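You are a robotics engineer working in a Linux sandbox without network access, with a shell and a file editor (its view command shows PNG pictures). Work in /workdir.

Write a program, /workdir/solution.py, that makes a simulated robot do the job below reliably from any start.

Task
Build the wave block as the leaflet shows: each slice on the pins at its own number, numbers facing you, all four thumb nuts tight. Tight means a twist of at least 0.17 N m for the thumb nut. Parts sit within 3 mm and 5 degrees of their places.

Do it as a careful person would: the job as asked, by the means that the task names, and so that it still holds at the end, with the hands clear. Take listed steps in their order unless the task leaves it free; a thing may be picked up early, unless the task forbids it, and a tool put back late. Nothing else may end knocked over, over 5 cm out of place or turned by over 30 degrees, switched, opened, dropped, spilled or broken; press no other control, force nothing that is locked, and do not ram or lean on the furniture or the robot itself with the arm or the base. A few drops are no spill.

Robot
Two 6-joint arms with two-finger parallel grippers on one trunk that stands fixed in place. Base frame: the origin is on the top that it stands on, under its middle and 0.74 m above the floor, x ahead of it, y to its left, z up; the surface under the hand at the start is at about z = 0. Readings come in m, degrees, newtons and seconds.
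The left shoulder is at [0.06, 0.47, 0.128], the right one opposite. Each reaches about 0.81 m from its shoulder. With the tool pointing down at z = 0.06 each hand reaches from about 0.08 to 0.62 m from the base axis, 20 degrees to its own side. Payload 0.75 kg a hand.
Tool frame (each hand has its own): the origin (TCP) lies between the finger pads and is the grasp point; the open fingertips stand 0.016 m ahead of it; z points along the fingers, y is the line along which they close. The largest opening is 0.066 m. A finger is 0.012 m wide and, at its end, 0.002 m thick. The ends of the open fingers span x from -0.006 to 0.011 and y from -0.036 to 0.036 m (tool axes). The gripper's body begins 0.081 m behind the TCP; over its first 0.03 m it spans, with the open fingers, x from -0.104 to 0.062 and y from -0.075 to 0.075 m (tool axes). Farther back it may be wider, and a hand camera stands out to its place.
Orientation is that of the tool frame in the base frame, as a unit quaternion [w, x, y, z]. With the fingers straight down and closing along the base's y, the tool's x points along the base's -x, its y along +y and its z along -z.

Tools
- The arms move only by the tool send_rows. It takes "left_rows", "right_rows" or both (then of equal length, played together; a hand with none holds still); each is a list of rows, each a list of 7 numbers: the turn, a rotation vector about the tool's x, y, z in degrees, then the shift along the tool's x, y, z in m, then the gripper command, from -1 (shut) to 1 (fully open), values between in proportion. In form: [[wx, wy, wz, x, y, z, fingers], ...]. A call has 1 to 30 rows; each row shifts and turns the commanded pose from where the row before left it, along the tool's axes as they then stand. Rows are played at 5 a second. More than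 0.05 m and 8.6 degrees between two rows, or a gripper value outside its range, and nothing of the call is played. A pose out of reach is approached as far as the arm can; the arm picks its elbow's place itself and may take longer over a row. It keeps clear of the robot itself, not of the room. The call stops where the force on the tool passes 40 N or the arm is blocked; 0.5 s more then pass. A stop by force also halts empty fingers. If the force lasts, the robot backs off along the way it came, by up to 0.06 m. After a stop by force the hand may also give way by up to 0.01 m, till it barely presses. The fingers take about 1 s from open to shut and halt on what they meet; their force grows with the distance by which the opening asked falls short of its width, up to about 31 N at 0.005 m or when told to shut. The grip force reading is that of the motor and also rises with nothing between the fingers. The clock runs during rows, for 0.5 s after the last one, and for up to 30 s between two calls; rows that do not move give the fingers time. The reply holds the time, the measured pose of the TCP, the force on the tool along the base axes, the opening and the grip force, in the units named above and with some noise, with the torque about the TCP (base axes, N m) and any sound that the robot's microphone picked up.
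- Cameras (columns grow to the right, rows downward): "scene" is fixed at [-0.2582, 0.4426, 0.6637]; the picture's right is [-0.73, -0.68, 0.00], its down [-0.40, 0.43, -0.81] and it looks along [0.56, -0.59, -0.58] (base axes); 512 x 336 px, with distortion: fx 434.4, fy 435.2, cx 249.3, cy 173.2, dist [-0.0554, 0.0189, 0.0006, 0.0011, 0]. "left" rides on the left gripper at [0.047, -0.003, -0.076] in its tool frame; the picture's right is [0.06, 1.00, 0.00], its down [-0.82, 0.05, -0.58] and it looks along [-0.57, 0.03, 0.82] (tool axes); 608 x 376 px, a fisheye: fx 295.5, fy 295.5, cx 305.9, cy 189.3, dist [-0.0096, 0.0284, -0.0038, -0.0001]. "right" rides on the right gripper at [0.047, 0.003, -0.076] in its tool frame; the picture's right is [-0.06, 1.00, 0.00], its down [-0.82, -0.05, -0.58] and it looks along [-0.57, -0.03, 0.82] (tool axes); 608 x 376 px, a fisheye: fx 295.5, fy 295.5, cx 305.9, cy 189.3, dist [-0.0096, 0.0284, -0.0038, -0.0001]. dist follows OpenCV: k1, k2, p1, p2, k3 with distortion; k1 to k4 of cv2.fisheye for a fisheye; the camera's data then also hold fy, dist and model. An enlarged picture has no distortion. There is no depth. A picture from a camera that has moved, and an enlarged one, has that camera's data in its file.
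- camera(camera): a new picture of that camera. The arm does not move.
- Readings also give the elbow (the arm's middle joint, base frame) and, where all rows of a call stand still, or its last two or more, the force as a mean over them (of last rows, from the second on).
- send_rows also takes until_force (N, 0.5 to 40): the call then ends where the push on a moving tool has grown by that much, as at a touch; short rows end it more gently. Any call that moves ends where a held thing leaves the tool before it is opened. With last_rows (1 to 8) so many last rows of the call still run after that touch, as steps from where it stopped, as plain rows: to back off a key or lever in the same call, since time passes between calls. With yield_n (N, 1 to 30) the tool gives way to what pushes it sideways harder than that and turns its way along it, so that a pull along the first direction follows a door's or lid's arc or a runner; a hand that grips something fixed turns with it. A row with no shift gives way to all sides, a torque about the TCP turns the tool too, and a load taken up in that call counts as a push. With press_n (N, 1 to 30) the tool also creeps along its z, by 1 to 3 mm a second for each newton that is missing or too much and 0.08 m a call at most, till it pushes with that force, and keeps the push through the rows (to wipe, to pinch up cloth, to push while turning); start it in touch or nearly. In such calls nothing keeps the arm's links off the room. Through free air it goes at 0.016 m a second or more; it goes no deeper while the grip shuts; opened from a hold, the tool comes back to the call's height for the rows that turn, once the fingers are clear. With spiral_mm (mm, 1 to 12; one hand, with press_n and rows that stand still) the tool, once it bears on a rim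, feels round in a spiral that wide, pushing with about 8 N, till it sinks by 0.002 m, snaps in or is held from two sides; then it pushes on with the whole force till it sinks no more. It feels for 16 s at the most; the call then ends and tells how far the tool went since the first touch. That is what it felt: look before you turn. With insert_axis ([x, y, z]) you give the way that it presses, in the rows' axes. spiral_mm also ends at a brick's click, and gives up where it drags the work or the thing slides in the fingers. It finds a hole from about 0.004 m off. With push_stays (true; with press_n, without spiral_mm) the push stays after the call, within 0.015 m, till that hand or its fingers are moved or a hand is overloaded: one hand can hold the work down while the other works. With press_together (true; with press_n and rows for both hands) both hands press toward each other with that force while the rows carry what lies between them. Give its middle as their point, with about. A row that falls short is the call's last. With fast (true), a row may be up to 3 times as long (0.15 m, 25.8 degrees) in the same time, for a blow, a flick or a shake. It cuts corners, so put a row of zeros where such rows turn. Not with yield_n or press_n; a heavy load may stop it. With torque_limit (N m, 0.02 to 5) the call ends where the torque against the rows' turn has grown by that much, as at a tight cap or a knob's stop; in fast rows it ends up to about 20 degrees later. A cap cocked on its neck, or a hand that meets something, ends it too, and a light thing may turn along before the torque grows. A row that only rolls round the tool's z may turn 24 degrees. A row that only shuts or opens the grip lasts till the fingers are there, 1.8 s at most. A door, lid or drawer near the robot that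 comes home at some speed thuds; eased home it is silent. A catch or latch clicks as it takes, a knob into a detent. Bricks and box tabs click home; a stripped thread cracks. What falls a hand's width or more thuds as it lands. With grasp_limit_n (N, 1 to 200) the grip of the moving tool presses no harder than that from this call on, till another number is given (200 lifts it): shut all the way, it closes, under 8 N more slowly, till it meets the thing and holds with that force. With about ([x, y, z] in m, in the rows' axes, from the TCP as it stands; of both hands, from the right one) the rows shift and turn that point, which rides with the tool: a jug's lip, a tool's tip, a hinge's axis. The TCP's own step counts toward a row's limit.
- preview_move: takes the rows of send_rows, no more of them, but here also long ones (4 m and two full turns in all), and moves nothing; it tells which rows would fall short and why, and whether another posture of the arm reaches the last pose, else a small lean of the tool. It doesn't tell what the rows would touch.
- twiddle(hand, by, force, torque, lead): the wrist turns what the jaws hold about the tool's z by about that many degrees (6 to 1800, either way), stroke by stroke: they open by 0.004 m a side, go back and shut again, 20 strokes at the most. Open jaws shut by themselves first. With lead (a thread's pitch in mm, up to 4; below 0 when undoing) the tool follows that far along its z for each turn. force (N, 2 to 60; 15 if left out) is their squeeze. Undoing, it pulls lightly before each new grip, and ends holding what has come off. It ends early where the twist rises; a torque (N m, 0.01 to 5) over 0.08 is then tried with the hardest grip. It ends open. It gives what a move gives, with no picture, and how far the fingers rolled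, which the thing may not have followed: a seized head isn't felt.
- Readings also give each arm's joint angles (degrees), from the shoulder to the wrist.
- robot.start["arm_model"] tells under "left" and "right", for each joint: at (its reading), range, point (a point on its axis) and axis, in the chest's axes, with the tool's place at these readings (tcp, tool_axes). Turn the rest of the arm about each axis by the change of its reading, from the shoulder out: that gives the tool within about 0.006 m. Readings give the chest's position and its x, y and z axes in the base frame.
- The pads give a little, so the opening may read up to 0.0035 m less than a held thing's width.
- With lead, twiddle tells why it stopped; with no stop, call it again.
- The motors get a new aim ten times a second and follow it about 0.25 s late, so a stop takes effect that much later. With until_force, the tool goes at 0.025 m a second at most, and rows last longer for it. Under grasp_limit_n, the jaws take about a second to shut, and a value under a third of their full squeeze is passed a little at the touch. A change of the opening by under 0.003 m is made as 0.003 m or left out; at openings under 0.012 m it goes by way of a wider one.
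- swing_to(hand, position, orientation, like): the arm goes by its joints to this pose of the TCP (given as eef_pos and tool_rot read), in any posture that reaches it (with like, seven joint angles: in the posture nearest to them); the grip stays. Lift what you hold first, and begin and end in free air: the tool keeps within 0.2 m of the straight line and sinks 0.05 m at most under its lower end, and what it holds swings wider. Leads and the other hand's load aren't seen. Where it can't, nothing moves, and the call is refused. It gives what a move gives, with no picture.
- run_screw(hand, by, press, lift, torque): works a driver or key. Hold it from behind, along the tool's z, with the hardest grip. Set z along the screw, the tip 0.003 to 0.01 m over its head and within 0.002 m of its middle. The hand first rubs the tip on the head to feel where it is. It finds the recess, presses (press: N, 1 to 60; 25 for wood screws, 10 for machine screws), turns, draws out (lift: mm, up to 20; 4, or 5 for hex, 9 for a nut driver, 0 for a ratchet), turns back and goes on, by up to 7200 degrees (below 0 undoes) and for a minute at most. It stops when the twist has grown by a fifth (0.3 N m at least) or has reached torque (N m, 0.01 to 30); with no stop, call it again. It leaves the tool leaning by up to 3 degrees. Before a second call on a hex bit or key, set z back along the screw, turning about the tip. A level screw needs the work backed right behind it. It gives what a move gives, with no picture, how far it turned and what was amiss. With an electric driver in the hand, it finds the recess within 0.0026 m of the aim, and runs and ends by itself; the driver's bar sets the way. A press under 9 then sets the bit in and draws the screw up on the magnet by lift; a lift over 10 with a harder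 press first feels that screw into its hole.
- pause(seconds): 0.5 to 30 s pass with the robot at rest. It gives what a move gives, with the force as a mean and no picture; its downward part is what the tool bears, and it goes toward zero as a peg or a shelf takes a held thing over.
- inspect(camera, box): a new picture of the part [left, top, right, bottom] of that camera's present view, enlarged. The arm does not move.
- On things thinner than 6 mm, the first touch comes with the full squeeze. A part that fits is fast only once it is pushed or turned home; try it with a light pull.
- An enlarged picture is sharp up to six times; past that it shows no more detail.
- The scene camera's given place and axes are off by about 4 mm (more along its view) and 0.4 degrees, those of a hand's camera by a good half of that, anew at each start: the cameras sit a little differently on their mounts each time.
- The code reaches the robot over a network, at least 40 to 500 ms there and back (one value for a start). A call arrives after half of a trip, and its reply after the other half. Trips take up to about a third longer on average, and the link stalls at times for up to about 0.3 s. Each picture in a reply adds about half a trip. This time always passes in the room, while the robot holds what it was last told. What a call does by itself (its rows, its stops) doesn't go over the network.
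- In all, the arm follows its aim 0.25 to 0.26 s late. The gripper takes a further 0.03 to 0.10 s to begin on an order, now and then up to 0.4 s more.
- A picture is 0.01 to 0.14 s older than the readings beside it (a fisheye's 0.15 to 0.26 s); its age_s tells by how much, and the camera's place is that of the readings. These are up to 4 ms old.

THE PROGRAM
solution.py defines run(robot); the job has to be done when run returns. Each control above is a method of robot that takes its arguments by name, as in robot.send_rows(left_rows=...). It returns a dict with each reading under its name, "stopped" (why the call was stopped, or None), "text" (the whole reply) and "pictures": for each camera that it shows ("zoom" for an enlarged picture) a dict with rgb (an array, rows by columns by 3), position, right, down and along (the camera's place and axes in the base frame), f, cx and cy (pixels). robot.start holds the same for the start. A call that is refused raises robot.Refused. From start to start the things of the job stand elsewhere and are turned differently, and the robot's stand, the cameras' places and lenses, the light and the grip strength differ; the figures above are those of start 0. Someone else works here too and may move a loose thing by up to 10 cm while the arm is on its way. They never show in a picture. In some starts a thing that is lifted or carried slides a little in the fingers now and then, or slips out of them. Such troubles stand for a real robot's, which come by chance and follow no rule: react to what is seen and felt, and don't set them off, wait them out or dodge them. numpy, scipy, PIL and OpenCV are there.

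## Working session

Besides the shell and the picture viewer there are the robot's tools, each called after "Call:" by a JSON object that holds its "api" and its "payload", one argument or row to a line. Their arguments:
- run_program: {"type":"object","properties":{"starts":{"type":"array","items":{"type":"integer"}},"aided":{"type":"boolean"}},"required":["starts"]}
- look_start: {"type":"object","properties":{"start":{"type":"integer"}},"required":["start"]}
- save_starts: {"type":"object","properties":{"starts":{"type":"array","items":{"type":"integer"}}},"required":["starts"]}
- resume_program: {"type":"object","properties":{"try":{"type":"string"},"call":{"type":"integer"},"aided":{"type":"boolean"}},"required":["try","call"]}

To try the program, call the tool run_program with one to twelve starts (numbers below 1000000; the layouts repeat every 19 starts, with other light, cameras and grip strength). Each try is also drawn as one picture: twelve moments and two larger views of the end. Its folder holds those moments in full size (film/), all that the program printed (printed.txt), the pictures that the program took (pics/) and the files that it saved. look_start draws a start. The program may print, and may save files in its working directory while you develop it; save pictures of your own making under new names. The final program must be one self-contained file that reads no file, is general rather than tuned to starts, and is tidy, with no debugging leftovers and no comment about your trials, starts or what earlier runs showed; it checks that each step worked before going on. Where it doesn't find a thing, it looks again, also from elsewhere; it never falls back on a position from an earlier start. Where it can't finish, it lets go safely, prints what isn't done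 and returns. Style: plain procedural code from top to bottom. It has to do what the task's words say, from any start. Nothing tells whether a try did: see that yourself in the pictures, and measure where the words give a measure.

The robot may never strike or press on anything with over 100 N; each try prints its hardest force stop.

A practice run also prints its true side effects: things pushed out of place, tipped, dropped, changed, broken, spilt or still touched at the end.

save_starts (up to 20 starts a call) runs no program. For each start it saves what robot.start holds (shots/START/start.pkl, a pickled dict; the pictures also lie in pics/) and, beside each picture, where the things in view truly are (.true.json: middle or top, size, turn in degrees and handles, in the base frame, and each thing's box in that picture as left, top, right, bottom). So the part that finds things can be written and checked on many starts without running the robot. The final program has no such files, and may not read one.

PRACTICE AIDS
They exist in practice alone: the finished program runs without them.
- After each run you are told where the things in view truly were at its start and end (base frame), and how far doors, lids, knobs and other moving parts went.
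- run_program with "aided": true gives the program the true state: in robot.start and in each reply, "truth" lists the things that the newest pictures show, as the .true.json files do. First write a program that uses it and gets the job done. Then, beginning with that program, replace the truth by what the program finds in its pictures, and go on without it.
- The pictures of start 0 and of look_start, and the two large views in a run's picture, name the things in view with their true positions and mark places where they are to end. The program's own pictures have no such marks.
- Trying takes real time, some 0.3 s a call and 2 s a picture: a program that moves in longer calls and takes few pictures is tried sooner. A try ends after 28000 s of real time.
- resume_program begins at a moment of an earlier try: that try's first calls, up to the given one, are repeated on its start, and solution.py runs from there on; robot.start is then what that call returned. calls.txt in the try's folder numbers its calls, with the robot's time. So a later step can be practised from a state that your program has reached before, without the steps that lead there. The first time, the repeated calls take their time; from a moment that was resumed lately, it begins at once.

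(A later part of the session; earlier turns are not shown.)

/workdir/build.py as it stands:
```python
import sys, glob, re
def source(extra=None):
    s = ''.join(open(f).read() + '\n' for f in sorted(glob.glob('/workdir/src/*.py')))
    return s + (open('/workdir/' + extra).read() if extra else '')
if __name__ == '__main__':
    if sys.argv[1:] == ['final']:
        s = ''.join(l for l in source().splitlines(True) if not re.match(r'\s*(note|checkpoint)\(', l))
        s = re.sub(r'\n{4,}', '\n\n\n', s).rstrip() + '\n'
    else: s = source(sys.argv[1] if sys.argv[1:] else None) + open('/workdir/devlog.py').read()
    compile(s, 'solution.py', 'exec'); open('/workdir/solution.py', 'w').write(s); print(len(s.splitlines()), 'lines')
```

```bash
cd /workdir && cp -r src src_old10 && python3 build.py final && python3 unused.py && wc solution.py && sed -n 1,480p solution.py
```

```text
2489 lines
unused fn run
lines 2489 >120: 0 max 120
once:  hand out of reach; once:  if undone else ; once: _eef_pos; once: _finger_gap; once: _tool_rot; once: _torque; once: _wrist_force; once: a nut not tight; once: a nut perhaps not all the way down; once: along; once: arm_model; once: chest axes; once: chest position; once: down; once: ij; once: point; once: rgb; once: stable; once: table; once: text;   2489  15870 124401 solution.py
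import math

import cv2
import numpy as np
from scipy.optimize import least_squares, linear_sum_assignment
from scipy.spatial import ConvexHull
from scipy.spatial.transform import Rotation


# The kit (m).
WAVE = np.array([64.3, 72.8, 77.0, 75.8, 70.5, 63.2, 56.9, 54.8, 58.1, 66.0, 76.1, 85.3, 90.6]) / 1000
SLICE_HALF_THICKNESS, SLICE_HALF_FOOT, SLICE_HALF_BODY = 0.009, 0.039, 0.022
FOOT_HEIGHT = 0.0147
SLICE_HOLE_RADIUS, STUD_HOLE_RADIUS = 0.0034, 0.0036
SPACER_HALF_WIDTH, SPACER_HALF_LENGTH = 0.0109, 0.0409
BAR_HALF_WIDTH, BAR_HALF_LENGTH = 0.007, 0.163
NUT_HEIGHT, NUT_RADIUS, NUT_FACE_RADIUS, NUT_HOLE_RADIUS = 0.016, 0.012, 0.011, 0.0033
NUT_COLLAR, NUT_COLLAR_RADIUS = 0.006, 0.0075
PLATE_HEIGHT, PLATE_HALF_LENGTH, PLATE_FRONT, PLATE_BACK = 0.0138, 0.1836, -0.0619, 0.0487
STRIP_HALF_LENGTH, STRIP_FRONT, STRIP_BACK = 0.120, -0.059, -0.043
PIN_PITCH, ROW_HALF_SPACING, STUD_X = 0.019, 0.0305, 0.150
PIN_HEIGHT, STUD_HEIGHT = 0.0119, 0.038
PIN_PROFILE = [(0.00295, 0.0), (0.00295, 0.0102), (0.00175, PIN_HEIGHT)]
STUD_PROFILE = [(0.003, 0.0), (0.003, 0.037), (0.002, STUD_HEIGHT)]
LEAFLET_HALF_WIDTH, LEAFLET_TOP, LEAFLET_DEPTH = 0.211, (0.125, 0.272), 0.16
KIT = {"slice": 12, "spacer": 2, "bar": 2, "nut": 4}

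# How high over its seat each kind of part meets its pins or studs (m).
ENTRY = {"slice": PIN_HEIGHT, "spacer": STUD_HEIGHT, "bar": STUD_HEIGHT - FOOT_HEIGHT,
         "nut": STUD_HEIGHT - 2 * FOOT_HEIGHT}

# The ways in which a part may lie: the direction of its own that points up, the way that it is tipped into from there,
# and the point at which the pads take it for that, with its width there (m).
UPRIGHT = ((0, 0, 1), 0, None, None)
LIES = {"slice": [UPRIGHT, ((1, 0, 0), 0, (0.002, 0, 0.036), 2 * SLICE_HALF_BODY)],
        "spacer": [UPRIGHT, ((0, 1, 0), 0, (0, 0.022, 0.0105), 2 * SPACER_HALF_WIDTH),
                   ((1, 0, 0), 1, (0.001, 0.022, FOOT_HEIGHT / 2), FOOT_HEIGHT)],
        "bar": [UPRIGHT],
        "nut": [UPRIGHT, ((1, 0, 0), 0, (0, 0, 0.0105), 2 * NUT_RADIUS),
                ((0, 0, -1), 1, (0, 0, 0.0055), 2 * NUT_RADIUS), ((0.8, 0, 0.6), 0, (0, 0, 0.0105), 2 * NUT_RADIUS)]}

# The printed figures as strokes (mm), and how warm the white, grey and blue slices look beside the table.
FIGURES = {
    "0": [[(0, 5.5), (2.3, 4), (3.1, 0), (2.3, -4), (0, -5.5), (-2.3, -4), (-3.1, 0), (-2.3, 4), (0, 5.5)]],
    "1": [[(-3, 3.3), (0.3, 5.4), (0.3, -5.4)], [(-3.1, -5.4), (3.4, -5.4)]],
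    "2": [[(-3, 3), (-2, 5), (0, 5.5), (2.2, 4.8), (3, 3), (2, 0.6), (-1.5, -2.4), (-3.2, -5.4), (3.5, -5.4)]],
    "3": [[(-3, 3.4), (-1.8, 5.1), (0, 5.5), (2.3, 4.7), (2.8, 2.8), (1.6, 0.7), (-0.7, 0.1), (1.6, -0.3),
           (3.2, -2.6), (2.3, -4.8), (0, -5.5), (-2.2, -4.8), (-3.3, -3)]],
    "4": [[(2, -5.6), (2, 5.4), (1, 5.4), (-3.8, -2.6), (4, -2.6)]],
    "5": [[(3, 5.4), (-2.5, 5.4), (-2.9, 0), (0, 1.2), (2.4, 0.3), (3.3, -2), (2.3, -4.7), (0, -5.5),
           (-2.2, -4.8), (-3.2, -3.2)]],
    "6": [[(2.8, 4), (1.5, 5.3), (0, 5.5), (-2.2, 4), (-3.1, 0), (-2.3, -4.2), (0, -5.5), (2.3, -4.6), (3.2, -2),
           (2.3, 0.4), (0.2, 1.2), (-2.8, -0.5)]],
    "7": [[(-3.4, 5.4), (3.2, 5.4), (0.2, 0), (-1, -5.6)]],
    "8": [[(0, 0.3), (-2.3, 1.3), (-2.8, 3.2), (-1.8, 5.1), (1.8, 5.1), (2.8, 3.2), (2.3, 1.3), (0, 0.3), (-2.6, -0.8),
           (-3.2, -2.8), (-2, -5.1), (2, -5.1), (3.2, -2.8), (2.6, -0.8), (0, 0.3)]],
    "9": [[(-2.8, -4), (-1.5, -5.3), (0, -5.5), (2.2, -4), (3.1, 0), (2.3, 4.2), (0, 5.5), (-2.3, 4.6), (-3.2, 2),
           (-2.3, -0.4), (-0.2, -1.2), (2.8, 0.5)]],
}
SLICE_WARMTH = {1: 0.33, 2: 0.09, 0: -0.28}

# The hand (m, tool frame; a finger's y counts outward from its pad).
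HANDS = ("left", "right")
FULL_GAP = 0.066
FINGER_EDGES = np.array([[8.35, 0.47, 18.46], [-1.6, 0.09, 17.5], [16.2, 18.0, -21.2], [-20.5, 5.3, -34.2]]) / 1000
FINGER_SECTIONS = np.array([[-2.5, 9, 0, 2.5, 18], [-10, 13, 1.8, 11, -2], [-17, 18, 3.7, 18.5, -21],
                            [-27, 31, 6.5, 26, -46], [-27, 31, 7.5, 26, -56], [-22, 24, 8, 26, -68]]) / 1000
HAND_BOXES = np.array([[-22, 24, -75, 75, -94, -68], [20, 62, -16, 16, -98, -72],
                       [-104, -25, -26, 26, -138, -90], [-32, 32, -32, 32, -230, -90]]) / 1000
PAD = np.array([0.003, 0.0, 0.012])
CAMERA_PLACE = np.array([0.047, 0.0, -0.076])

# The arm (m and degrees), with the joints of both arms counted the same way round.
UPPER_ARM, FOREARM, WRIST_TO_TCP, STRAIGHT_ELBOW = np.array([0.05955, 0.0, 0.3]), 0.3, 0.2, 12.0
JOINT_LOW = np.array([-120.0, -95.0, 16.0, -95.0, 14.0, -170.0])
JOINT_HIGH = np.array([120.0, 66.0, 166.0, 95.0, 122.0, 170.0])
JOINT_FRICTION = np.array([0.16, 0.4, 0.4, 0.16, 0.17, 0.16])
FRICTION_PER_LEVER, SAG_PER_LEVER = np.array([0, 1.9, 0, 0, 0, 0]), np.array([0, 3.9, 1.0, 0, 0, 0])
TRUNK_PROFILE = [(0.062, 0.0), (0.062, 0.8)]
BASE_PROFILES = [(0.095, 0.0), (0.117, 0.045), (0.117, 0.092)], [(0.074, 0.0), (0.074, 0.18)]
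ROW_SHIFT, ROW_TURN, ROWS_PER_CALL = 0.048, 8.4, 30
DOWN = np.diag([-1.0, 1.0, -1.0])

# Still rows before a picture: it is older than its readings, and a stretched arm takes a while to come to rest.
CALM_ROWS = 3

# Beyond this distance from its shoulder (m) an arm is rather unsteady for putting a part onto pins.
STEADY_REACH = 0.53

# An upward or downward force reading of this size (N) is more than the joints' friction.
BEYOND_FRICTION = 10.5

# The top on which the work lies (m).
WORK_AREA, MAP_CELL, CLUTTER_CELL = (0.02, 0.74, -0.62, 0.46), 0.002, 0.004
HOME, TRAVEL_ROOM, TRAVEL_HEIGHT = np.array([0.26, 0.0, 0.27]), 0.016, 0.105

# How far a hand may draw back along its fingers before it rises (m).
BACKS = (0.0, 0.03, 0.06)

# Points of the table that each hand looks at first (m), with the camera's yaw and lean (degrees).
SURVEY = {
    "right": [(0.27, -0.17, 0, 10), (0.23, -0.1, 20, 0), (0.3, -0.04, 90, 0), (0.28, -0.16, 90, 15),
              (0.3, -0.28, 100, 10), (0.17, -0.25, 75, 10), (0.4, -0.15, 0, 5), (0.52, -0.13, 10, -20),
              (0.55, -0.42, 0, -15), (0.44, -0.45, 0, 5), (0.33, -0.44, 0, 10), (0.25, -0.47, 0, 22),
              (0.35, -0.53, -90, 5), (0.35, -0.41, -90, 10), (0.33, -0.27, -80, 25)],
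    "left": [(0.28, -0.09, -35, -12), (0.22, 0.02, -5, 5), (0.28, -0.13, -90, -20), (0.29, 0.0, -90, 0),
             (0.15, 0.08, -60, 10), (0.33, 0.1, -100, 10), (0.38, 0.22, -90, 10), (0.3, 0.16, 0, 12),
             (0.42, 0.12, 0, 5), (0.54, 0.15, 0, -18), (0.38, 0.34, -20, 10), (0.36, 0.1, 60, 25)],
}

# How far each finger stands off a part before it is taken and after it is seated (m), and what a regrasp costs.
PICK_SLACK, TIGHT_SLACK, SEAT_SLACK, REGRASP_COST = 0.007, 0.004, 0.003, 3.0

# The share of a thing's edges that a picture has to show for it to count as seen, and under which it is gone.
SEEN, GONE = 0.42, 0.25

# Turning a nut: the TCP's height over the bar and the fingers' opening (m), and the strokes to choose from (degrees).
NUT_TOOL_HEIGHT, NUT_GAP, STROKES = 0.023, 0.031, (135, 90, 45)

# For the last, hard twist the nut's axis lies this far along the tool's x, in the middle of the pads (m).
NUT_ON_PADS = 0.0025

# A nut that comes to a stop before it has been turned this far (degrees) hasn't run down its thread.
LEAST_TURN = 1080

# Twists as they are read, with the wrist's friction (N m): a nut that has come down, is tight, and needs no more.
SNUG, TIGHT, FIRM = 0.14, 0.21, 0.30

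# ---------------------------------------------------------------- poses and lenses

def frame(position=(0, 0, 0), rotation=None):
    pose = np.eye(4)
    pose[:3, 3] = position
    if rotation is not None:
        pose[:3, :3] = rotation
    return pose


def turn(axis, degrees):
    c, s = math.cos(math.radians(degrees)), math.sin(math.radians(degrees))
    if axis == "x":
        return np.array([[1, 0, 0], [0, c, -s], [0, s, c]])
    if axis == "y":
        return np.array([[c, 0, s], [0, 1, 0], [-s, 0, c]])
    return np.array([[c, -s, 0], [s, c, 0], [0, 0, 1]])


def upright(x, y, z, yaw):
    return frame((x, y, z), turn("z", yaw))


def raised(pose, height):
    return frame((0, 0, height)) @ pose


def inverse(pose):
    back = pose[:3, :3].T
    return frame(-back @ pose[:3, 3], back)


def carry(pose, points):
    return np.asarray(points) @ pose[:3, :3].T + pose[:3, 3]


def rotation_of(vector):
    return cv2.Rodrigues(np.asarray(vector, float))[0]


def vector_of(rotation):
    return Rotation.from_matrix(rotation).as_rotvec()


def pose_of(step):
    """The pose given by a shift (m) and a rotation vector (radians)."""
    return frame(step[:3], rotation_of(step[3:]))


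def step_of(pose):
    return np.concatenate([pose[:3, 3], vector_of(pose[:3, :3])])


def spread(shift_mm, turn_degrees):
    """Six standard deviations in m and radians; each argument is one number or three."""
    return np.concatenate([np.ones(3) * shift_mm / 1000, np.radians(np.ones(3) * turn_degrees)])


def yaw_of(pose):
    return math.degrees(math.atan2(pose[1, 0], pose[0, 0]))


def levelled(pose):
    return upright(*pose[:2, 3], 0, yaw_of(pose))


def lying_like(pose, model):
    """The pose with the height and the tilt of another one."""
    return frame((*pose[:2, 3], model[2, 3]), turn("z", yaw_of(pose @ inverse(model))) @ model[:3, :3])


def level_spread(pose, shift_mm, turn_degrees):
    """The doubt about a thing that lies at this pose: it may be shifted and turned, but hardly raised or tilted."""
    up = np.abs(pose[2, :3])
    return spread(shift_mm + (0.9 - shift_mm) * up, 0.2 + (turn_degrees - 0.2) * up)


def apart(first, second):
    """Distance (m) and angle (degrees) between two poses."""
    step = step_of(inverse(first) @ second)
    return np.linalg.norm(step[:3]), math.degrees(np.linalg.norm(step[3:]))


def unit(vectors):
    vectors = np.asarray(vectors, float)
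    return vectors / (np.linalg.norm(vectors, axis=-1, keepdims=True) + 1e-12)


def lens_pixels(lens, points):
    """Pixels of points that are given in the camera's own frame."""
    x, y, z = points[..., 0], points[..., 1], points[..., 2]
    if lens.get("model") == "fisheye":
        radius = np.hypot(x, y) + 1e-12
        angle = np.arctan2(radius, z)
        k, square = lens["dist"], np.minimum(angle * angle, 2.5)
        scale = angle * (1 + square * (k[0] + square * (k[1] + square * (k[2] + square * k[3])))) / radius
    else:
        scale = 1 / np.maximum(z, 1e-4)
    return np.stack([lens["f"] * x * scale + lens["cx"],
                     lens.get("fy", lens["f"]) * y * scale + lens["cy"]], -1)


def pixels_of(view, points):
    return lens_pixels(view["lens"], (points - view["pose"][:3, 3]) @ view["pose"][:3, :3])


def sample(image, pixels, nearest=False):
    """The image's values at an array of pixels of any shape; 0 outside."""
    flat = np.clip(pixels.reshape(-1, 2), -50, 5000).astype(np.float32)
    count = len(flat)
    flat = np.pad(flat, ((0, -count % 256 if count else 256), (0, 0))).reshape(-1, 256, 2)
    values = cv2.remap(image, flat, None, cv2.INTER_NEAREST if nearest else cv2.INTER_LINEAR)
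    return values.reshape((-1,) + image.shape[2:])[:count].reshape(pixels.shape[:-1] + image.shape[2:])


# ---------------------------------------------------------------- shapes of the parts

def empty_shape():
    return {"points": np.zeros((0, 3)), "tangents": np.zeros((0, 3)), "solids": [], "rounds": []}


def add_line(shape, start, end, gap=0.003):
    start, end = np.array(start, float), np.array(end, float)
    length = np.linalg.norm(end - start)
    count = int(np.clip(round(length / gap), 3, 36))
    share = (0.0012 + (length - 0.0024) * (np.arange(count) + 0.5) / count) / length
    shape["points"] = np.vstack([shape["points"], start + share[:, None] * (end - start)])
    shape["tangents"] = np.vstack([shape["tangents"], np.tile((end - start) / length, (count, 1))])


def add_loop(shape, corners):
    for index, corner in enumerate(corners):
        add_line(shape, corner, corners[index - 1])


def circle(x, y, z, radius, count):
    angles = np.arange(count) * 2 * np.pi / count
    return np.stack([x + radius * np.cos(angles), y + radius * np.sin(angles), np.full(count, z)], 1)


def add_ring(shape, x, y, z, radius, count=14):
    shape["points"] = np.vstack([shape["points"], circle(x, y, z, radius, count)])
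    shape["tangents"] = np.vstack([shape["tangents"], np.cross([0, 0, 1], circle(0, 0, 0, 1, count))])


def solid_of(corners):
    """A convex body as its corners and its faces' planes."""
    corners = np.array(corners, float)
    return {"corners": corners, "planes": np.unique(np.round(ConvexHull(corners).equations, 7), axis=0)}


def rectangle(x0, x1, y0, y1, z):
    return [(x0, y0, z), (x1, y0, z), (x1, y1, z), (x0, y1, z)]


def box(x0, x1, y0, y1, z0, z1):
    return solid_of(rectangle(x0, x1, y0, y1, z0) + rectangle(x0, x1, y0, y1, z1))


def add_block(shape, half_x, half_y, height):
    low, high = (rectangle(-half_x, half_x, -half_y, half_y, z) for z in (0, height))
    add_loop(shape, low)
    add_loop(shape, high)
    for below, above in zip(low, high):
        add_line(shape, below, above)
    shape["solids"].append(solid_of(low + high))


def add_round(shape, x, y, profile):
    """A turned body on an upright axis; profile lists (radius, height) from the bottom up."""
    shape["rounds"].append((x, y, np.array(profile)))
    shape["solids"].append(solid_of(np.vstack([circle(x, y, z, r, 10) for r, z in profile])))


def slice_shape(number):
    """Origin under the middle; x points to the next higher number, the numbered end is at -y."""
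    shape = empty_shape()
    x, foot, body = SLICE_HALF_THICKNESS, SLICE_HALF_FOOT, SLICE_HALF_BODY
    tops = {-1: WAVE[number - 1], 1: WAVE[number]}
    add_loop(shape, rectangle(-x, x, -foot, foot, 0))
    for end in (-1, 1):
        add_loop(shape, rectangle(-x, x, end * body, end * foot, FOOT_HEIGHT))
        add_ring(shape, 0, end * ROW_HALF_SPACING, FOOT_HEIGHT, SLICE_HOLE_RADIUS)
        for side in (-1, 1):
            add_line(shape, (side * x, end * foot, 0), (side * x, end * foot, FOOT_HEIGHT))
            add_line(shape, (side * x, end * body, FOOT_HEIGHT), (side * x, end * body, tops[side]))
    top = [(side * x, end * body, tops[side]) for side, end in ((-1, -1), (1, -1), (1, 1), (-1, 1))]
    add_loop(shape, top)
    shape["solids"] = [box(-x, x, -foot, foot, 0, FOOT_HEIGHT), solid_of(rectangle(-x, x, -body, body, 0) + top)]
    return shape


def drilled_shape(half_x, half_y, hole_y):
    """A spacer or a bar: origin under the middle, the two holes along y."""
    shape = empty_shape()
    add_block(shape, half_x, half_y, FOOT_HEIGHT)
    for end in (-1, 1):
        add_ring(shape, 0, end * hole_y, FOOT_HEIGHT, STUD_HOLE_RADIUS)
    return shape


def pin_x(number):
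    return (number - 6.5) * PIN_PITCH


def plate_shape():
    """Origin on the table under the pins' middle, with the axes of a slice that sits on it."""
    shape = empty_shape()
    outline = rectangle(-PLATE_HALF_LENGTH, PLATE_HALF_LENGTH, PLATE_FRONT, PLATE_BACK, PLATE_HEIGHT)
    add_loop(shape, outline)
    add_loop(shape, rectangle(-STRIP_HALF_LENGTH, STRIP_HALF_LENGTH, STRIP_FRONT, STRIP_BACK, PLATE_HEIGHT))
    shape["solids"].append(box(-PLATE_HALF_LENGTH, PLATE_HALF_LENGTH, PLATE_FRONT, PLATE_BACK, 0, PLATE_HEIGHT))
    for y in (-ROW_HALF_SPACING, ROW_HALF_SPACING):
        for number in range(1, 13):
            add_round(shape, pin_x(number), y, [(r, PLATE_HEIGHT + z) for r, z in PIN_PROFILE])
        for x in (-STUD_X, STUD_X):
            add_round(shape, x, y, [(r, PLATE_HEIGHT + z) for r, z in STUD_PROFILE])
    return shape


def nut_shape():
    shape = empty_shape()
    add_ring(shape, 0, 0, NUT_HEIGHT, NUT_HOLE_RADIUS, 20)
    add_ring(shape, 0, 0, NUT_HEIGHT, NUT_FACE_RADIUS, 32)
    add_ring(shape, 0, 0, 0, NUT_HOLE_RADIUS, 20)
    add_ring(shape, 0, 0, 0, NUT_COLLAR_RADIUS, 24)
    add_round(shape, 0, 0, [(NUT_RADIUS, NUT_COLLAR), (NUT_RADIUS, NUT_HEIGHT - 0.001)])
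    collar = np.vstack([circle(0, 0, z, NUT_COLLAR_RADIUS, 12) for z in (0, NUT_HEIGHT - 0.001)])
    shape["solids"].append(solid_of(collar))
    return shape


def leaflet_shape():
    """Origin under the middle of the leaning sheet's lower edge, with y pointing away from the reader."""
    shape = empty_shape()
    half = LEAFLET_HALF_WIDTH
    sheet = [(-half, 0, 0), (half, 0, 0), (half, *LEAFLET_TOP), (-half, *LEAFLET_TOP)]
    add_loop(shape, sheet)
    shape["solids"].append(solid_of(sheet + [(-half, LEAFLET_DEPTH, 0), (half, LEAFLET_DEPTH, 0)]))
    return shape


def kit_shapes():
    shapes = {number: slice_shape(number) for number in range(1, 13)}
    low = shapes[1]["points"][:, 2] < WAVE.min() - 0.003
    shapes["slice"] = dict(shapes[7], points=shapes[1]["points"][low], tangents=shapes[1]["tangents"][low])
    shapes["spacer"] = drilled_shape(SPACER_HALF_WIDTH, SPACER_HALF_LENGTH, ROW_HALF_SPACING)
    shapes["bar"] = drilled_shape(BAR_HALF_WIDTH, BAR_HALF_LENGTH, STUD_X)
    shapes["nut"] = nut_shape()
    for shape in shapes.values():
        shape["skin"] = skin_of(shape["solids"], 0.008)
    return {**shapes, "plate": plate_shape(), "leaflet": leaflet_shape()}


def rest_of(shape, up):
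    """The pose at which a shape lies on the table, around the origin, with this direction of its own pointing up."""
    across = unit(np.cross(np.roll(up, -1), up))
    rotation = np.array([across, np.cross(up, across), up], float)
    corners = np.vstack([solid["corners"] for solid in shape["solids"]]) @ rotation.T
    return frame(-corners.min(0) - np.ptp(corners, axis=0) * [0.5, 0.5, 0], rotation)


def finger_solids(gap):
    solids = []
    for side in (-1, 1):
        rings = [rectangle(x0, x1, side * (gap / 2 + y0), side * (gap / 2 + y1), z)
                 for x0, x1, y0, y1, z in FINGER_SECTIONS]
        solids += [solid_of(sum(rings[:3], [])), solid_of(sum(rings[2:], []))]
    return solids


def finger_shape(gap):
    """The fingers' edges that stand out in the hand's own camera."""
    shape = empty_shape()
    for side in (-1, 1):
        near_tip, far_tip, near_root, far_root = (FINGER_EDGES + [0, gap / 2, 0]) * [1, side, 1]
        add_line(shape, near_tip, far_tip, 0.001)
        add_line(shape, near_tip, near_root, 0.002)
        add_line(shape, far_tip, far_root, 0.003)
    return shape


def shape_about(shape, origin):
    """The same shape with its origin at this point."""
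    return {"points": shape["points"] - origin, "tangents": shape["tangents"],
            "solids": [solid_of(solid["corners"] - origin) for solid in shape["solids"]],
            "rounds": [(x - origin[0], y - origin[1], profile - [0, origin[2]]) for x, y, profile in shape["rounds"]]}


def outline_points(shape, eye):
    """Points and tangents of a shape's edges and of its round bodies' rims as seen from eye."""
    points, tangents = [shape["points"]], [shape["tangents"]]
    for x, y, profile in shape["rounds"]:
        sight = unit(np.array([x, y, profile[:, 1].mean()]) - eye)
        across = unit(np.cross(sight, [1e-4, 0, 1]))
        count = 10 if profile[:, 0].max() < 0.005 else 24
        flat = circle(0, 0, 0, 1, count * 2)[1::2]
        outward = flat[:, :1] * across + flat[:, 1:2] * np.cross(sight, across)
        level = np.linalg.norm(outward[:, :2], axis=1)
        rim = profile[np.argmax(level[:, None] * profile[:, 0] + outward[:, 2:] * profile[:, 1], axis=1)]
        points.append(np.column_stack([(x, y) + unit(outward[:, :2]) * rim[:, :1], rim[:, 1]]))
        tangents.append(np.cross(sight, outward))
        if abs(sight[2]) < 0.99:
            (radius, low), (_, high) = profile[:2]
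            heights = np.linspace(low, high, max(4, int((high - low) / 0.003) + 2))[1:-1]
            for side in (-1, 1):
                points.append(np.array([x, y, 0]) + side * radius * across + heights[:, None] * [0, 0, 1])
                tangents.append(np.tile([0.0, 0.0, 1.0], (len(heights), 1)))
    return np.vstack(points), np.vstack(tangents)


def hidden(points, eye, bodies, swell=0.0):
    """Which points are covered by the bodies, a list of (solids, pose), grown by swell."""
    covered = np.zeros(len(points), bool)
    for solids, pose in bodies:
        back = inverse(pose)
        start, origin = carry(back, points), carry(back, eye)
        way = origin - start
        length = np.einsum("ij,ij->i", way, way)
        for solid in solids:
            middle = solid["corners"].mean(0)
            reach = np.linalg.norm(solid["corners"] - middle, axis=1).max() + 2 * max(swell, 0)
            share = np.clip(np.einsum("ij,ij->i", middle - start, way) / length, 0, 1)
            near = np.nonzero(np.linalg.norm(start + share[:, None] * way - middle, axis=1) < reach)[0]
            if len(near) == 0:
                continue
            height = start[near] @ solid["planes"][:, :3].T + solid["planes"][:, 3] - swell
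            rate = way[near] @ solid["planes"][:, :3].T
            crossing = -height / np.where(np.abs(rate) < 1e-12, 1e-12, rate)
            enter = np.where(rate <= -1e-12, crossing, 0).max(1)
            leave = np.where(rate > -1e-12, crossing, 1).min(1)
            covered[near] |= np.maximum(enter, 0) < np.minimum(leave, 1)
    return covered


# ---------------------------------------------------------------- fitting shapes to pictures

def make_view(picture, pose):
    lens = {key: picture[key] for key in ("f", "fy", "cx", "cy", "dist", "model") if key in picture}
    image = cv2.GaussianBlur(np.asarray(picture["rgb"], np.float32), (0, 0), 0.7)
    rows, columns = np.indices(image.shape[:2])
    clear = np.zeros(image.shape[:2], np.uint8)
    clear[3:-3, 3:-3] = 1
    if lens.get("model") == "fisheye":
        clear[np.hypot(columns - lens["cx"], rows - lens["cy"]) > 1.08 * lens["f"]] = 0
    return {"lens": lens, "image": image, "clear": clear, "pose": pose}


def visible_edges(view, shape, pose, blockers):
    """The shape's edge points that the view can see: own-frame points, pixels and pixel normals."""
    eye = view["pose"][:3, 3]
    points, tangents = outline_points(shape, carry(inverse(pose), eye))
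```

```bash
cd /workdir && sed -n 480,575p solution.py; cat src/45_room.py
```

```text
    points, tangents = outline_points(shape, carry(inverse(pose), eye))
    placed = carry(pose, points)
    pixels = pixels_of(view, placed)
    keep = sample(view["clear"], pixels, True) > 0
    keep[keep] = ~hidden(placed[keep], eye, [(shape["solids"], pose)], -0.00015)
    keep[keep] = ~hidden(placed[keep], eye, blockers, -0.00015)
    points, pixels = points[keep], pixels[keep]
    along = pixels_of(view, carry(pose, points + tangents[keep] * 1e-4)) - pixels
    span = np.linalg.norm(along, axis=1) * np.linalg.norm(placed[keep] - eye, axis=1) / view["lens"]["f"]
    keep = span > 0.15e-4
    return points[keep], pixels[keep], unit(along[keep]) @ np.array([[0.0, 1.0], [-1.0, 0.0]])


def edge_profiles(view, pixels, normals, reach):
    """Offsets along the normals and the contrast of an edge at each of them."""
    offsets = np.arange(-math.ceil(reach * 2) - 2, math.ceil(reach * 2) + 3) * 0.5
    line = pixels[:, None] + offsets[:, None] * normals[:, None]
    aside = (normals @ np.array([[0.0, 1.0], [-1.0, 0.0]]))[:, None]
    colours = sum(sample(view["image"], line + shift * aside) for shift in (-0.8, 0.8)) / 2
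    change = np.linalg.norm(colours[:, 2:] - colours[:, :-2], axis=2)
    return offsets[1:-1], change, colours[:, 1:-1].mean(2)


def find_edges(view, pixels, normals, reach):
    """For each pixel, the offset to the likeliest edge within reach, and how clear it is (0 to 1)."""
    offsets, change, brightness = edge_profiles(view, pixels, normals, reach)
    inner = change[:, 1:-1]
    peak = (inner >= change[:, :-2]) & (inner > change[:, 2:])
    clarity = np.clip((inner - 1.5) / (0.07 * brightness[:, 1:-1] + 2.5), 0, None)
    clarity = peak * clarity / (1 + clarity)
    best = np.argmax(clarity ** 2 * np.exp(-(offsets[1:-1] / reach) ** 2), axis=1)
    index = np.arange(len(pixels))
    before, top, after = change[index, best], change[index, best + 1], change[index, best + 2]
    fine = np.clip((after - before) / (2 * (2 * top - before - after) + 1e-9), -0.5, 0.5)
    return offsets[best + 1] + 0.5 * fine, clarity[index, best]


def edge_slopes(view, points, normals, pose):
    """How the edge points move along their normals for a small step of the pose in its own frame."""
    placed = carry(pose, points)
    pixels = pixels_of(view, placed)
    slopes = np.stack([np.sum((pixels_of(view, placed + 1e-5 * pose[:3, axis]) - pixels) * normals, 1)
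                       for axis in range(3)], 1) / 1e-5
    return np.hstack([slopes, np.cross(points, slopes)])


def fit_pose(views, shape, guess, sigma, blockers=(), reaches=(6, 4, 2.5, 1.5, 1.5), start=None):
    """Fit a shape's edges to the views, with sigma as the doubt about the guess in its own frame.

    Returns the pose, the share of edge points that met an edge, their count and the fit's weight.
    """
    pose = guess if start is None else start
    weight, support, count = np.zeros((6, 6)), 0.0, 0
    for reach in reaches:
        slopes, offsets, clarity = [], [], []
        for view in views:
            points, pixels, normals = visible_edges(view, shape, pose, blockers)
            scale = view["lens"]["f"] / 300
            offset, clear = find_edges(view, pixels, normals, reach * scale ** 0.8)
            slopes.append(edge_slopes(view, points, normals, pose) / scale ** 0.5)
            offsets.append(offset / scale ** 0.5)
            clarity.append(clear)
        slopes, offsets, clarity = np.vstack(slopes), np.concatenate(offsets), np.concatenate(clarity)
        count = len(offsets)
        if count < 8:
            return {"pose": pose, "support": 0.0, "count": count, "weight": np.zeros((6, 6))}
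        drift, step = step_of(inverse(guess) @ pose), np.zeros(6)
        for width in np.array([0.8, 0.5, 0.35, 0.3]) * reach:
            trust = clarity ** 2 / (1 + ((offsets - slopes @ step) / width) ** 2) ** 2 / (0.35 * reach) ** 2
            weight = slopes.T @ (slopes * trust[:, None])
            step = np.linalg.solve(weight + np.diag(sigma ** -2.0), slopes.T @ (trust * offsets) - drift / sigma ** 2)
        pose = pose @ pose_of(step)
        support = float(np.mean(np.minimum(clarity * 2, 1) * np.exp(-((offsets - slopes @ step) / 0.9) ** 2)))
    return {"pose": pose, "support": support, "count": count, "weight": weight}


def fit_nearby(view, shape, guess, sigma, blockers, reaches):
    """Fit a shape to one view; if that goes badly, also from guesses a little aside, as an arm can be that far off."""
    best = fit_pose([view], shape, guess, sigma, blockers, reaches)
    for angle in range(0, 360, 60):
        if best["support"] < 0.52:
            fit = fit_pose([view], shape, frame(0.005 * turn("z", angle)[:, 0]) @ guess, sigma, blockers, reaches)
            best = fit if fit["support"] > best["support"] + 0.06 else best
    return best


# ---------------------------------------------------------------- the arms

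def pointing(yaw, lean=0.0, side=0.0):
    """Tool axes: straight down with the camera looking along yaw, then leant back and to the side."""
    return turn("z", yaw) @ turn("y", lean) @ turn("x", side) @ DOWN


def arm_points(arm, joints):
    """Elbow, wrist and the tool's pose for these joint angles."""
    rotation = turn("z", joints[0]) @ turn("y", joints[1])


# ---------------------------------------------------------------- keeping clear of things

def skin_of(solids, spacing):
    """Points about spacing apart on the solids' surfaces, their corners and edges included."""
    corners, edges, faces = [solid["corners"] for solid in solids], [], []
    for body in corners:
        for a, b, c in body[ConvexHull(body).simplices]:
            count = int(2 * np.linalg.norm([b - a, c - a, c - b], axis=1).max() / spacing) + 1
            u, v = np.array([(u, v) for u in range(count + 1) for v in range(count + 1 - u)]).T
            points = a + (u[:, None] * (b - a) + v[:, None] * (c - a)) / count
            edges.append(points[(u == 0) | (v == 0) | (u + v == count)])
            faces.append(points)
    points = np.vstack(corners + edges + faces)
    return np.vstack(corners + [points[np.unique(np.round(points / spacing), axis=0, return_index=True)[1]]])


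def hand_skin(job, gap):
    fingers = job["finger skin"] + [0, gap / 2, 0]
    return np.vstack([fingers, fingers * [1, -1, 1], job["palm skin"]])


def load_skin(job, arm):
    """The hand with what it holds, in the tool's frame."""
    skin = hand_skin(job, arm["gap"] if arm["held"] else max(arm["gap"], (arm["grip"] + 1) * FULL_GAP / 2))
    return np.vstack([skin, carry(arm["hold"], arm["held"]["shape"]["skin"])]) if arm["held"] else skin


def room_bodies(arms):
    """The wall behind the table with the trunk, and the room that the robot keeps round its arms' bases."""
    posts = [((0, 0), TRUNK_PROFILE)]
    posts += [(arm["shoulder"][:2], profile) for arm in arms.values() for profile in BASE_PROFILES]
    solids = [solid_of(np.vstack([circle(x, y, z, radius, 16) for radius, z in profile])) for (x, y), profile in posts]
    return [([box(WORK_AREA[1], 1.5, -1, 1, 0, 1), solids[0]], np.eye(4)), (solids[1:], np.eye(4))]


def arm_bodies(arm):
    """An arm's hand and forearm."""
    links = arm_points(arm, arm["joints"] + arm["offsets"])[:2]
    forearm = solid_of(np.vstack([point + box(*[-0.03, 0.03] * 3)["corners"] for point in links]))
    return [([box(*limits) for limits in HAND_BOXES] + finger_solids(arm["gap"]), arm["pose"]), ([forearm], np.eye(4))]


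def resting(job):
    """All things that aren't in a hand."""
    held = [arm["held"] for arm in job["arms"].values()]
    return [part for part in job["parts"] + job["fixtures"] if not any(part is one for one in held)]


def loose_parts(job, kind=None):
    return [part for part in resting(job) if part["kind"] in ([kind] if kind else KIT) and part["place"] is None]


def placed_parts(job, kind):
    return [part for part in job["parts"] if part["kind"] == kind and part["place"] is not None]


def bodies_of(parts, but=None):
    return [(part["shape"]["solids"], part["pose"]) for part in parts if part is not but]


def distances(points, bodies, enough=0.02):
    """How far each point is at least from the bodies, up to enough; below 0 inside them."""
    layout, points = points.shape[:-1], points.reshape(-1, 3)
    room = np.full(len(points), enough)
    low, high = points.min(0) - enough, points.max(0) + enough
    for solids, pose in bodies:
        for solid in solids:
            corners = carry(pose, solid["corners"])
            first, last = corners.min(0), corners.max(0)
            if np.any(first > high) or np.any(last < low):
                continue
            near = np.nonzero(points[:, 2] < last[2] + enough)[0]
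            for axis in (0, 1):
                along = points[near, axis]
                near = near[(along > first[axis] - enough) & (along < last[axis] + enough)]
            beyond = carry(inverse(pose), points[near]) @ solid["planes"][:, :3].T + solid["planes"][:, 3]
            room[near] = np.minimum(room[near], beyond.max(1))
    return room.reshape(layout)


def carried(poses, skin):
    poses = np.array(poses)
    return skin @ poses[:, :3, :3].transpose(0, 2, 1) + poses[:, None, :3, 3]


def clearances(job, poses, skin, bodies):
    """The room that is left around the skin at each pose, and the height of its lowest point."""
    points = carried(poses, skin)
    clutter = sample(job["clutter"], (points[..., 1::-1] - (WORK_AREA[2], WORK_AREA[0])) / CLUTTER_CELL, True)
    room = np.minimum(distances(points, bodies + job["room"]), np.where(clutter > 0, points[..., 2] - clutter, 1.0))
    return room.min(1), points[..., 2].min(1)


def way_up(arm, pose, height, back=0.0):
    """Joint angles that draw the tool back and take it up to a height, inward where the reach ends; or None."""
    inward = unit((arm["shoulder"] - pose[:3, 3]) * [1, 1, 0])
    path = [arm["joints"] if np.array_equal(pose, arm["pose"]) else joints_for(arm, pose, -5.0)]
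    for _ in range(round(back / 0.01)):
        pose = pose @ frame((0, 0, -0.01))
        path.append(joints_for(arm, pose, -2.0))
    while path[-1] is not None and pose[2, 3] < height - 1e-6:
        pose = raised(pose, min(0.008 + 0.006 * len(path), 0.03, height - pose[2, 3]))
        for _ in range(10):
            joints = joints_for(arm, pose, -2.0)
            if joints is not None:
                break
            pose = frame(0.005 * inward) @ pose
        path.append(joints)
    return None if any(joints is None for joints in path) else path


def path_room(job, arm, path, skin, bodies):
    """Clearance and lowest height at the joint angles of a path and half way between them."""
    steps = path + [(first + second) / 2 for first, second in zip(path, path[1:])]
    return clearances(job, [tool_at(arm, joints) for joints in steps], skin, bodies)


def home_of(arm):
    return frame(arm["shoulder"] * [1, 1, 0] + HOME, DOWN)


def is_clear_leg(job, arm, leg, skin, bodies):
    """Whether a way out of a tight place keeps off things, or at least gets hardly nearer to them than it starts."""
    room = path_room(job, arm, leg, skin, bodies)[0]
    return room.min() > min(room[0], 0.004) - 0.0025


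def way_out(job, arm, pose, height, backs, need, skin, bodies):
    """A clear way from a pose up to a height at which the hand has the room that it needs, or None."""
    for back in backs:
        leg = way_up(arm, pose, height, back)
        if (leg and clearances(job, [tool_at(arm, leg[-1])], skin, bodies)[0][0] >= need
                and is_clear_leg(job, arm, leg, skin, bodies)):
            return leg
    return None


def obstacles_for(job, arm):
    return bodies_of(resting(job)) + arm_bodies(job["arms"][HANDS[arm["hand"] == HANDS[0]]])


def sunk_route(job, arm, up, across, down, skin, bodies):
    """A route lowered as far as the things under it allow, so that a small part doesn't fall far if it slips."""
    tops = [carry(part["pose"], part["shape"]["skin"])[:, 2].max() for part in loose_parts(job)]
    floor, depths = max(tops + [NUT_HEIGHT]) + TRAVEL_ROOM, np.arange(0, 0.16, 0.01)
    poses, heights = [tool_at(arm, joints) for joints in across], []
    for pose in poses:
        room, low = clearances(job, [raised(pose, -depth) for depth in depths], skin, bodies)
        heights.append(pose[2, 3] - depths[np.cumprod((room[1:] > TRAVEL_ROOM + 0.003) & (low[1:] > floor)).sum()])
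    steps = np.arange(len(poses))
    heights = np.max(heights - 0.025 * np.maximum(np.abs(steps - steps[:, None]) - 1, 0), axis=1)
    sunk = [joints_for(arm, raised(pose, min(height - pose[2, 3], 0)), -2.0) for pose, height in zip(poses, heights)]
    if any(joints is None for joints in sunk) or path_room(job, arm, sunk, skin, bodies)[0].min() < TRAVEL_ROOM - 0.003:
        return up, across, down
    legs = []
    for leg, top in ((up, sunk[0]), (down, sunk[-1])):
        lower = [joints for joints in leg[1:] if tool_at(arm, joints)[2, 3] < tool_at(arm, top)[2, 3] - 0.004]
        legs.append(leg[:1] + lower + [top])
    if all(is_clear_leg(job, arm, leg, skin, bodies) for leg in legs):
        return legs[0], sunk, legs[1]
    return up, across, down


def find_route(job, arm, goal):
    """A clear way to the goal in three legs of joint angles: up, across and down; or None."""
    skin, bodies = load_skin(job, arm), obstacles_for(job, arm)
    ends, home = [arm["pose"], goal], joints_for(arm, home_of(arm))
    safe = TRAVEL_HEIGHT if np.linalg.norm((goal - arm["pose"])[:2, 3]) > 0.06 else TRAVEL_ROOM
    choices = [(safe, [0.0], [], TRAVEL_ROOM)]
    for need in (TRAVEL_ROOM, TRAVEL_ROOM / 2):
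        choices += [(safe, BACKS, [], need), (safe, BACKS, [home], need), (TRAVEL_ROOM, BACKS, [], need)]
    for floor, backs, detour, need in choices:
        lowest = [max(end[2, 3], end[2, 3] + floor + 0.001 - carry(end, skin)[:, 2].min()) for end in ends]
        for height in np.arange(min(lowest), 0.37, 0.02):
            up, down = (way_out(job, arm, end, height, backs, need, skin, bodies) for end in ends)
            if up is None or down is None:
                continue
            across = [up[-1]]
            for joints in detour + [down[-1]]:
                across += joint_line(arm, across[-1], joints)
            room, low = path_room(job, arm, across, skin, bodies)
            if room.min() >= need and low.min() >= floor:
                if arm["held"] and arm["held"]["kind"] in ("nut", "spacer"):
                    up, across, down = sunk_route(job, arm, up, across, down, skin, bodies)
                return up[1:], across[1:], down[-2::-1]
    return None


def back_off(job, arm):
    """Take a hand that has no way straight up to the roomiest place nearby; returns whether it has moved."""
    skin, bodies = load_skin(job, arm), obstacles_for(job, arm)
    if way_out(job, arm, arm["pose"], max(arm["pose"][2, 3], 0.2), BACKS, TRAVEL_ROOM / 2, skin, bodies):
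        return False
    ends = [frame((x, y, z)) @ arm["pose"] for z in (0.07, 0.02) for x in (0, -0.06, 0.06) for y in (0, -0.06, 0.06)]
    for index in np.argsort(-clearances(job, ends, skin, bodies)[0], kind="stable"):
        path = straight_line(arm, ends[index], 6)
        if path and is_clear_leg(job, arm, [arm["joints"]] + path, skin, bodies):
            note('backing off', arm['hand'], (ends[index] - arm['pose'])[:3, 3])
            return not play(job, {arm["hand"]: path}, still=1)
    return False


def travel(job, hand, goal, careful=False):
    """Take the hand to a pose over whatever is in the way; returns why it didn't get there, or None."""
    arm = job["arms"][hand]
    route = find_route(job, arm, goal)
    if route is None and back_off(job, arm):
        route = find_route(job, arm, goal)
    if route is None:
        note('no route', hand, arm['pose'][:3,3], goal[:3,3])
        return "no clear way"
    up, across, down = route
    path = up + up[-1:] + across
    if careful and down:
        # Near the end of its reach the hand comes down aslant at first; it settles where its way turns upright.
        steps = np.diff([tool_at(arm, joints)[:2, 3] for joints in path[-1:] + down], axis=0)
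        aslant = int(np.argmin(np.linalg.norm(steps, axis=1) > 0.003))
        if aslant:
            note('aslant', hand, aslant, len(down))
            path, down = path + path[-1:] + down[:aslant], down[aslant:]
        stop = play(job, {hand: path}, still=1)
        if stop or not settle(job, {hand: tool_at(arm, path[-1])}, 0.002, 1.0) and is_astray(arm, path[-1]):
            return stop or "fell short"
        path = down
    elif down:
        path += across[-1:] + down
    stop = play(job, {hand: path}, still=CALM_ROWS)
    if not stop and is_astray(arm, path[-1]) and apart(arm["pose"], goal)[0] < 0.03:
        stop = glide(job, {hand: goal}, still=CALM_ROWS)
    return stop or ("fell short" if is_astray(arm, path[-1]) else None)


def is_astray(arm, joints):
    shift, angle = apart(arm["pose"], tool_at(arm, joints))
    return shift > 0.02 or angle > 6


def rise(job, hand, by):
    """Lift the hand straight up; returns why it stopped, or None."""
    arm = job["arms"][hand]
    path = way_up(arm, arm["pose"], arm["pose"][2, 3] + by)
    return play(job, {hand: path[1:]}, still=CALM_ROWS) if path else "out of reach"


def make_way_for(job, hand):
    """Send the other hand home, out of this one's way."""
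    for arm in job["arms"].values():
        if arm["hand"] != hand and apart(arm["pose"], home_of(arm))[0] > 0.05:
            travel(job, arm["hand"], home_of(arm))
```

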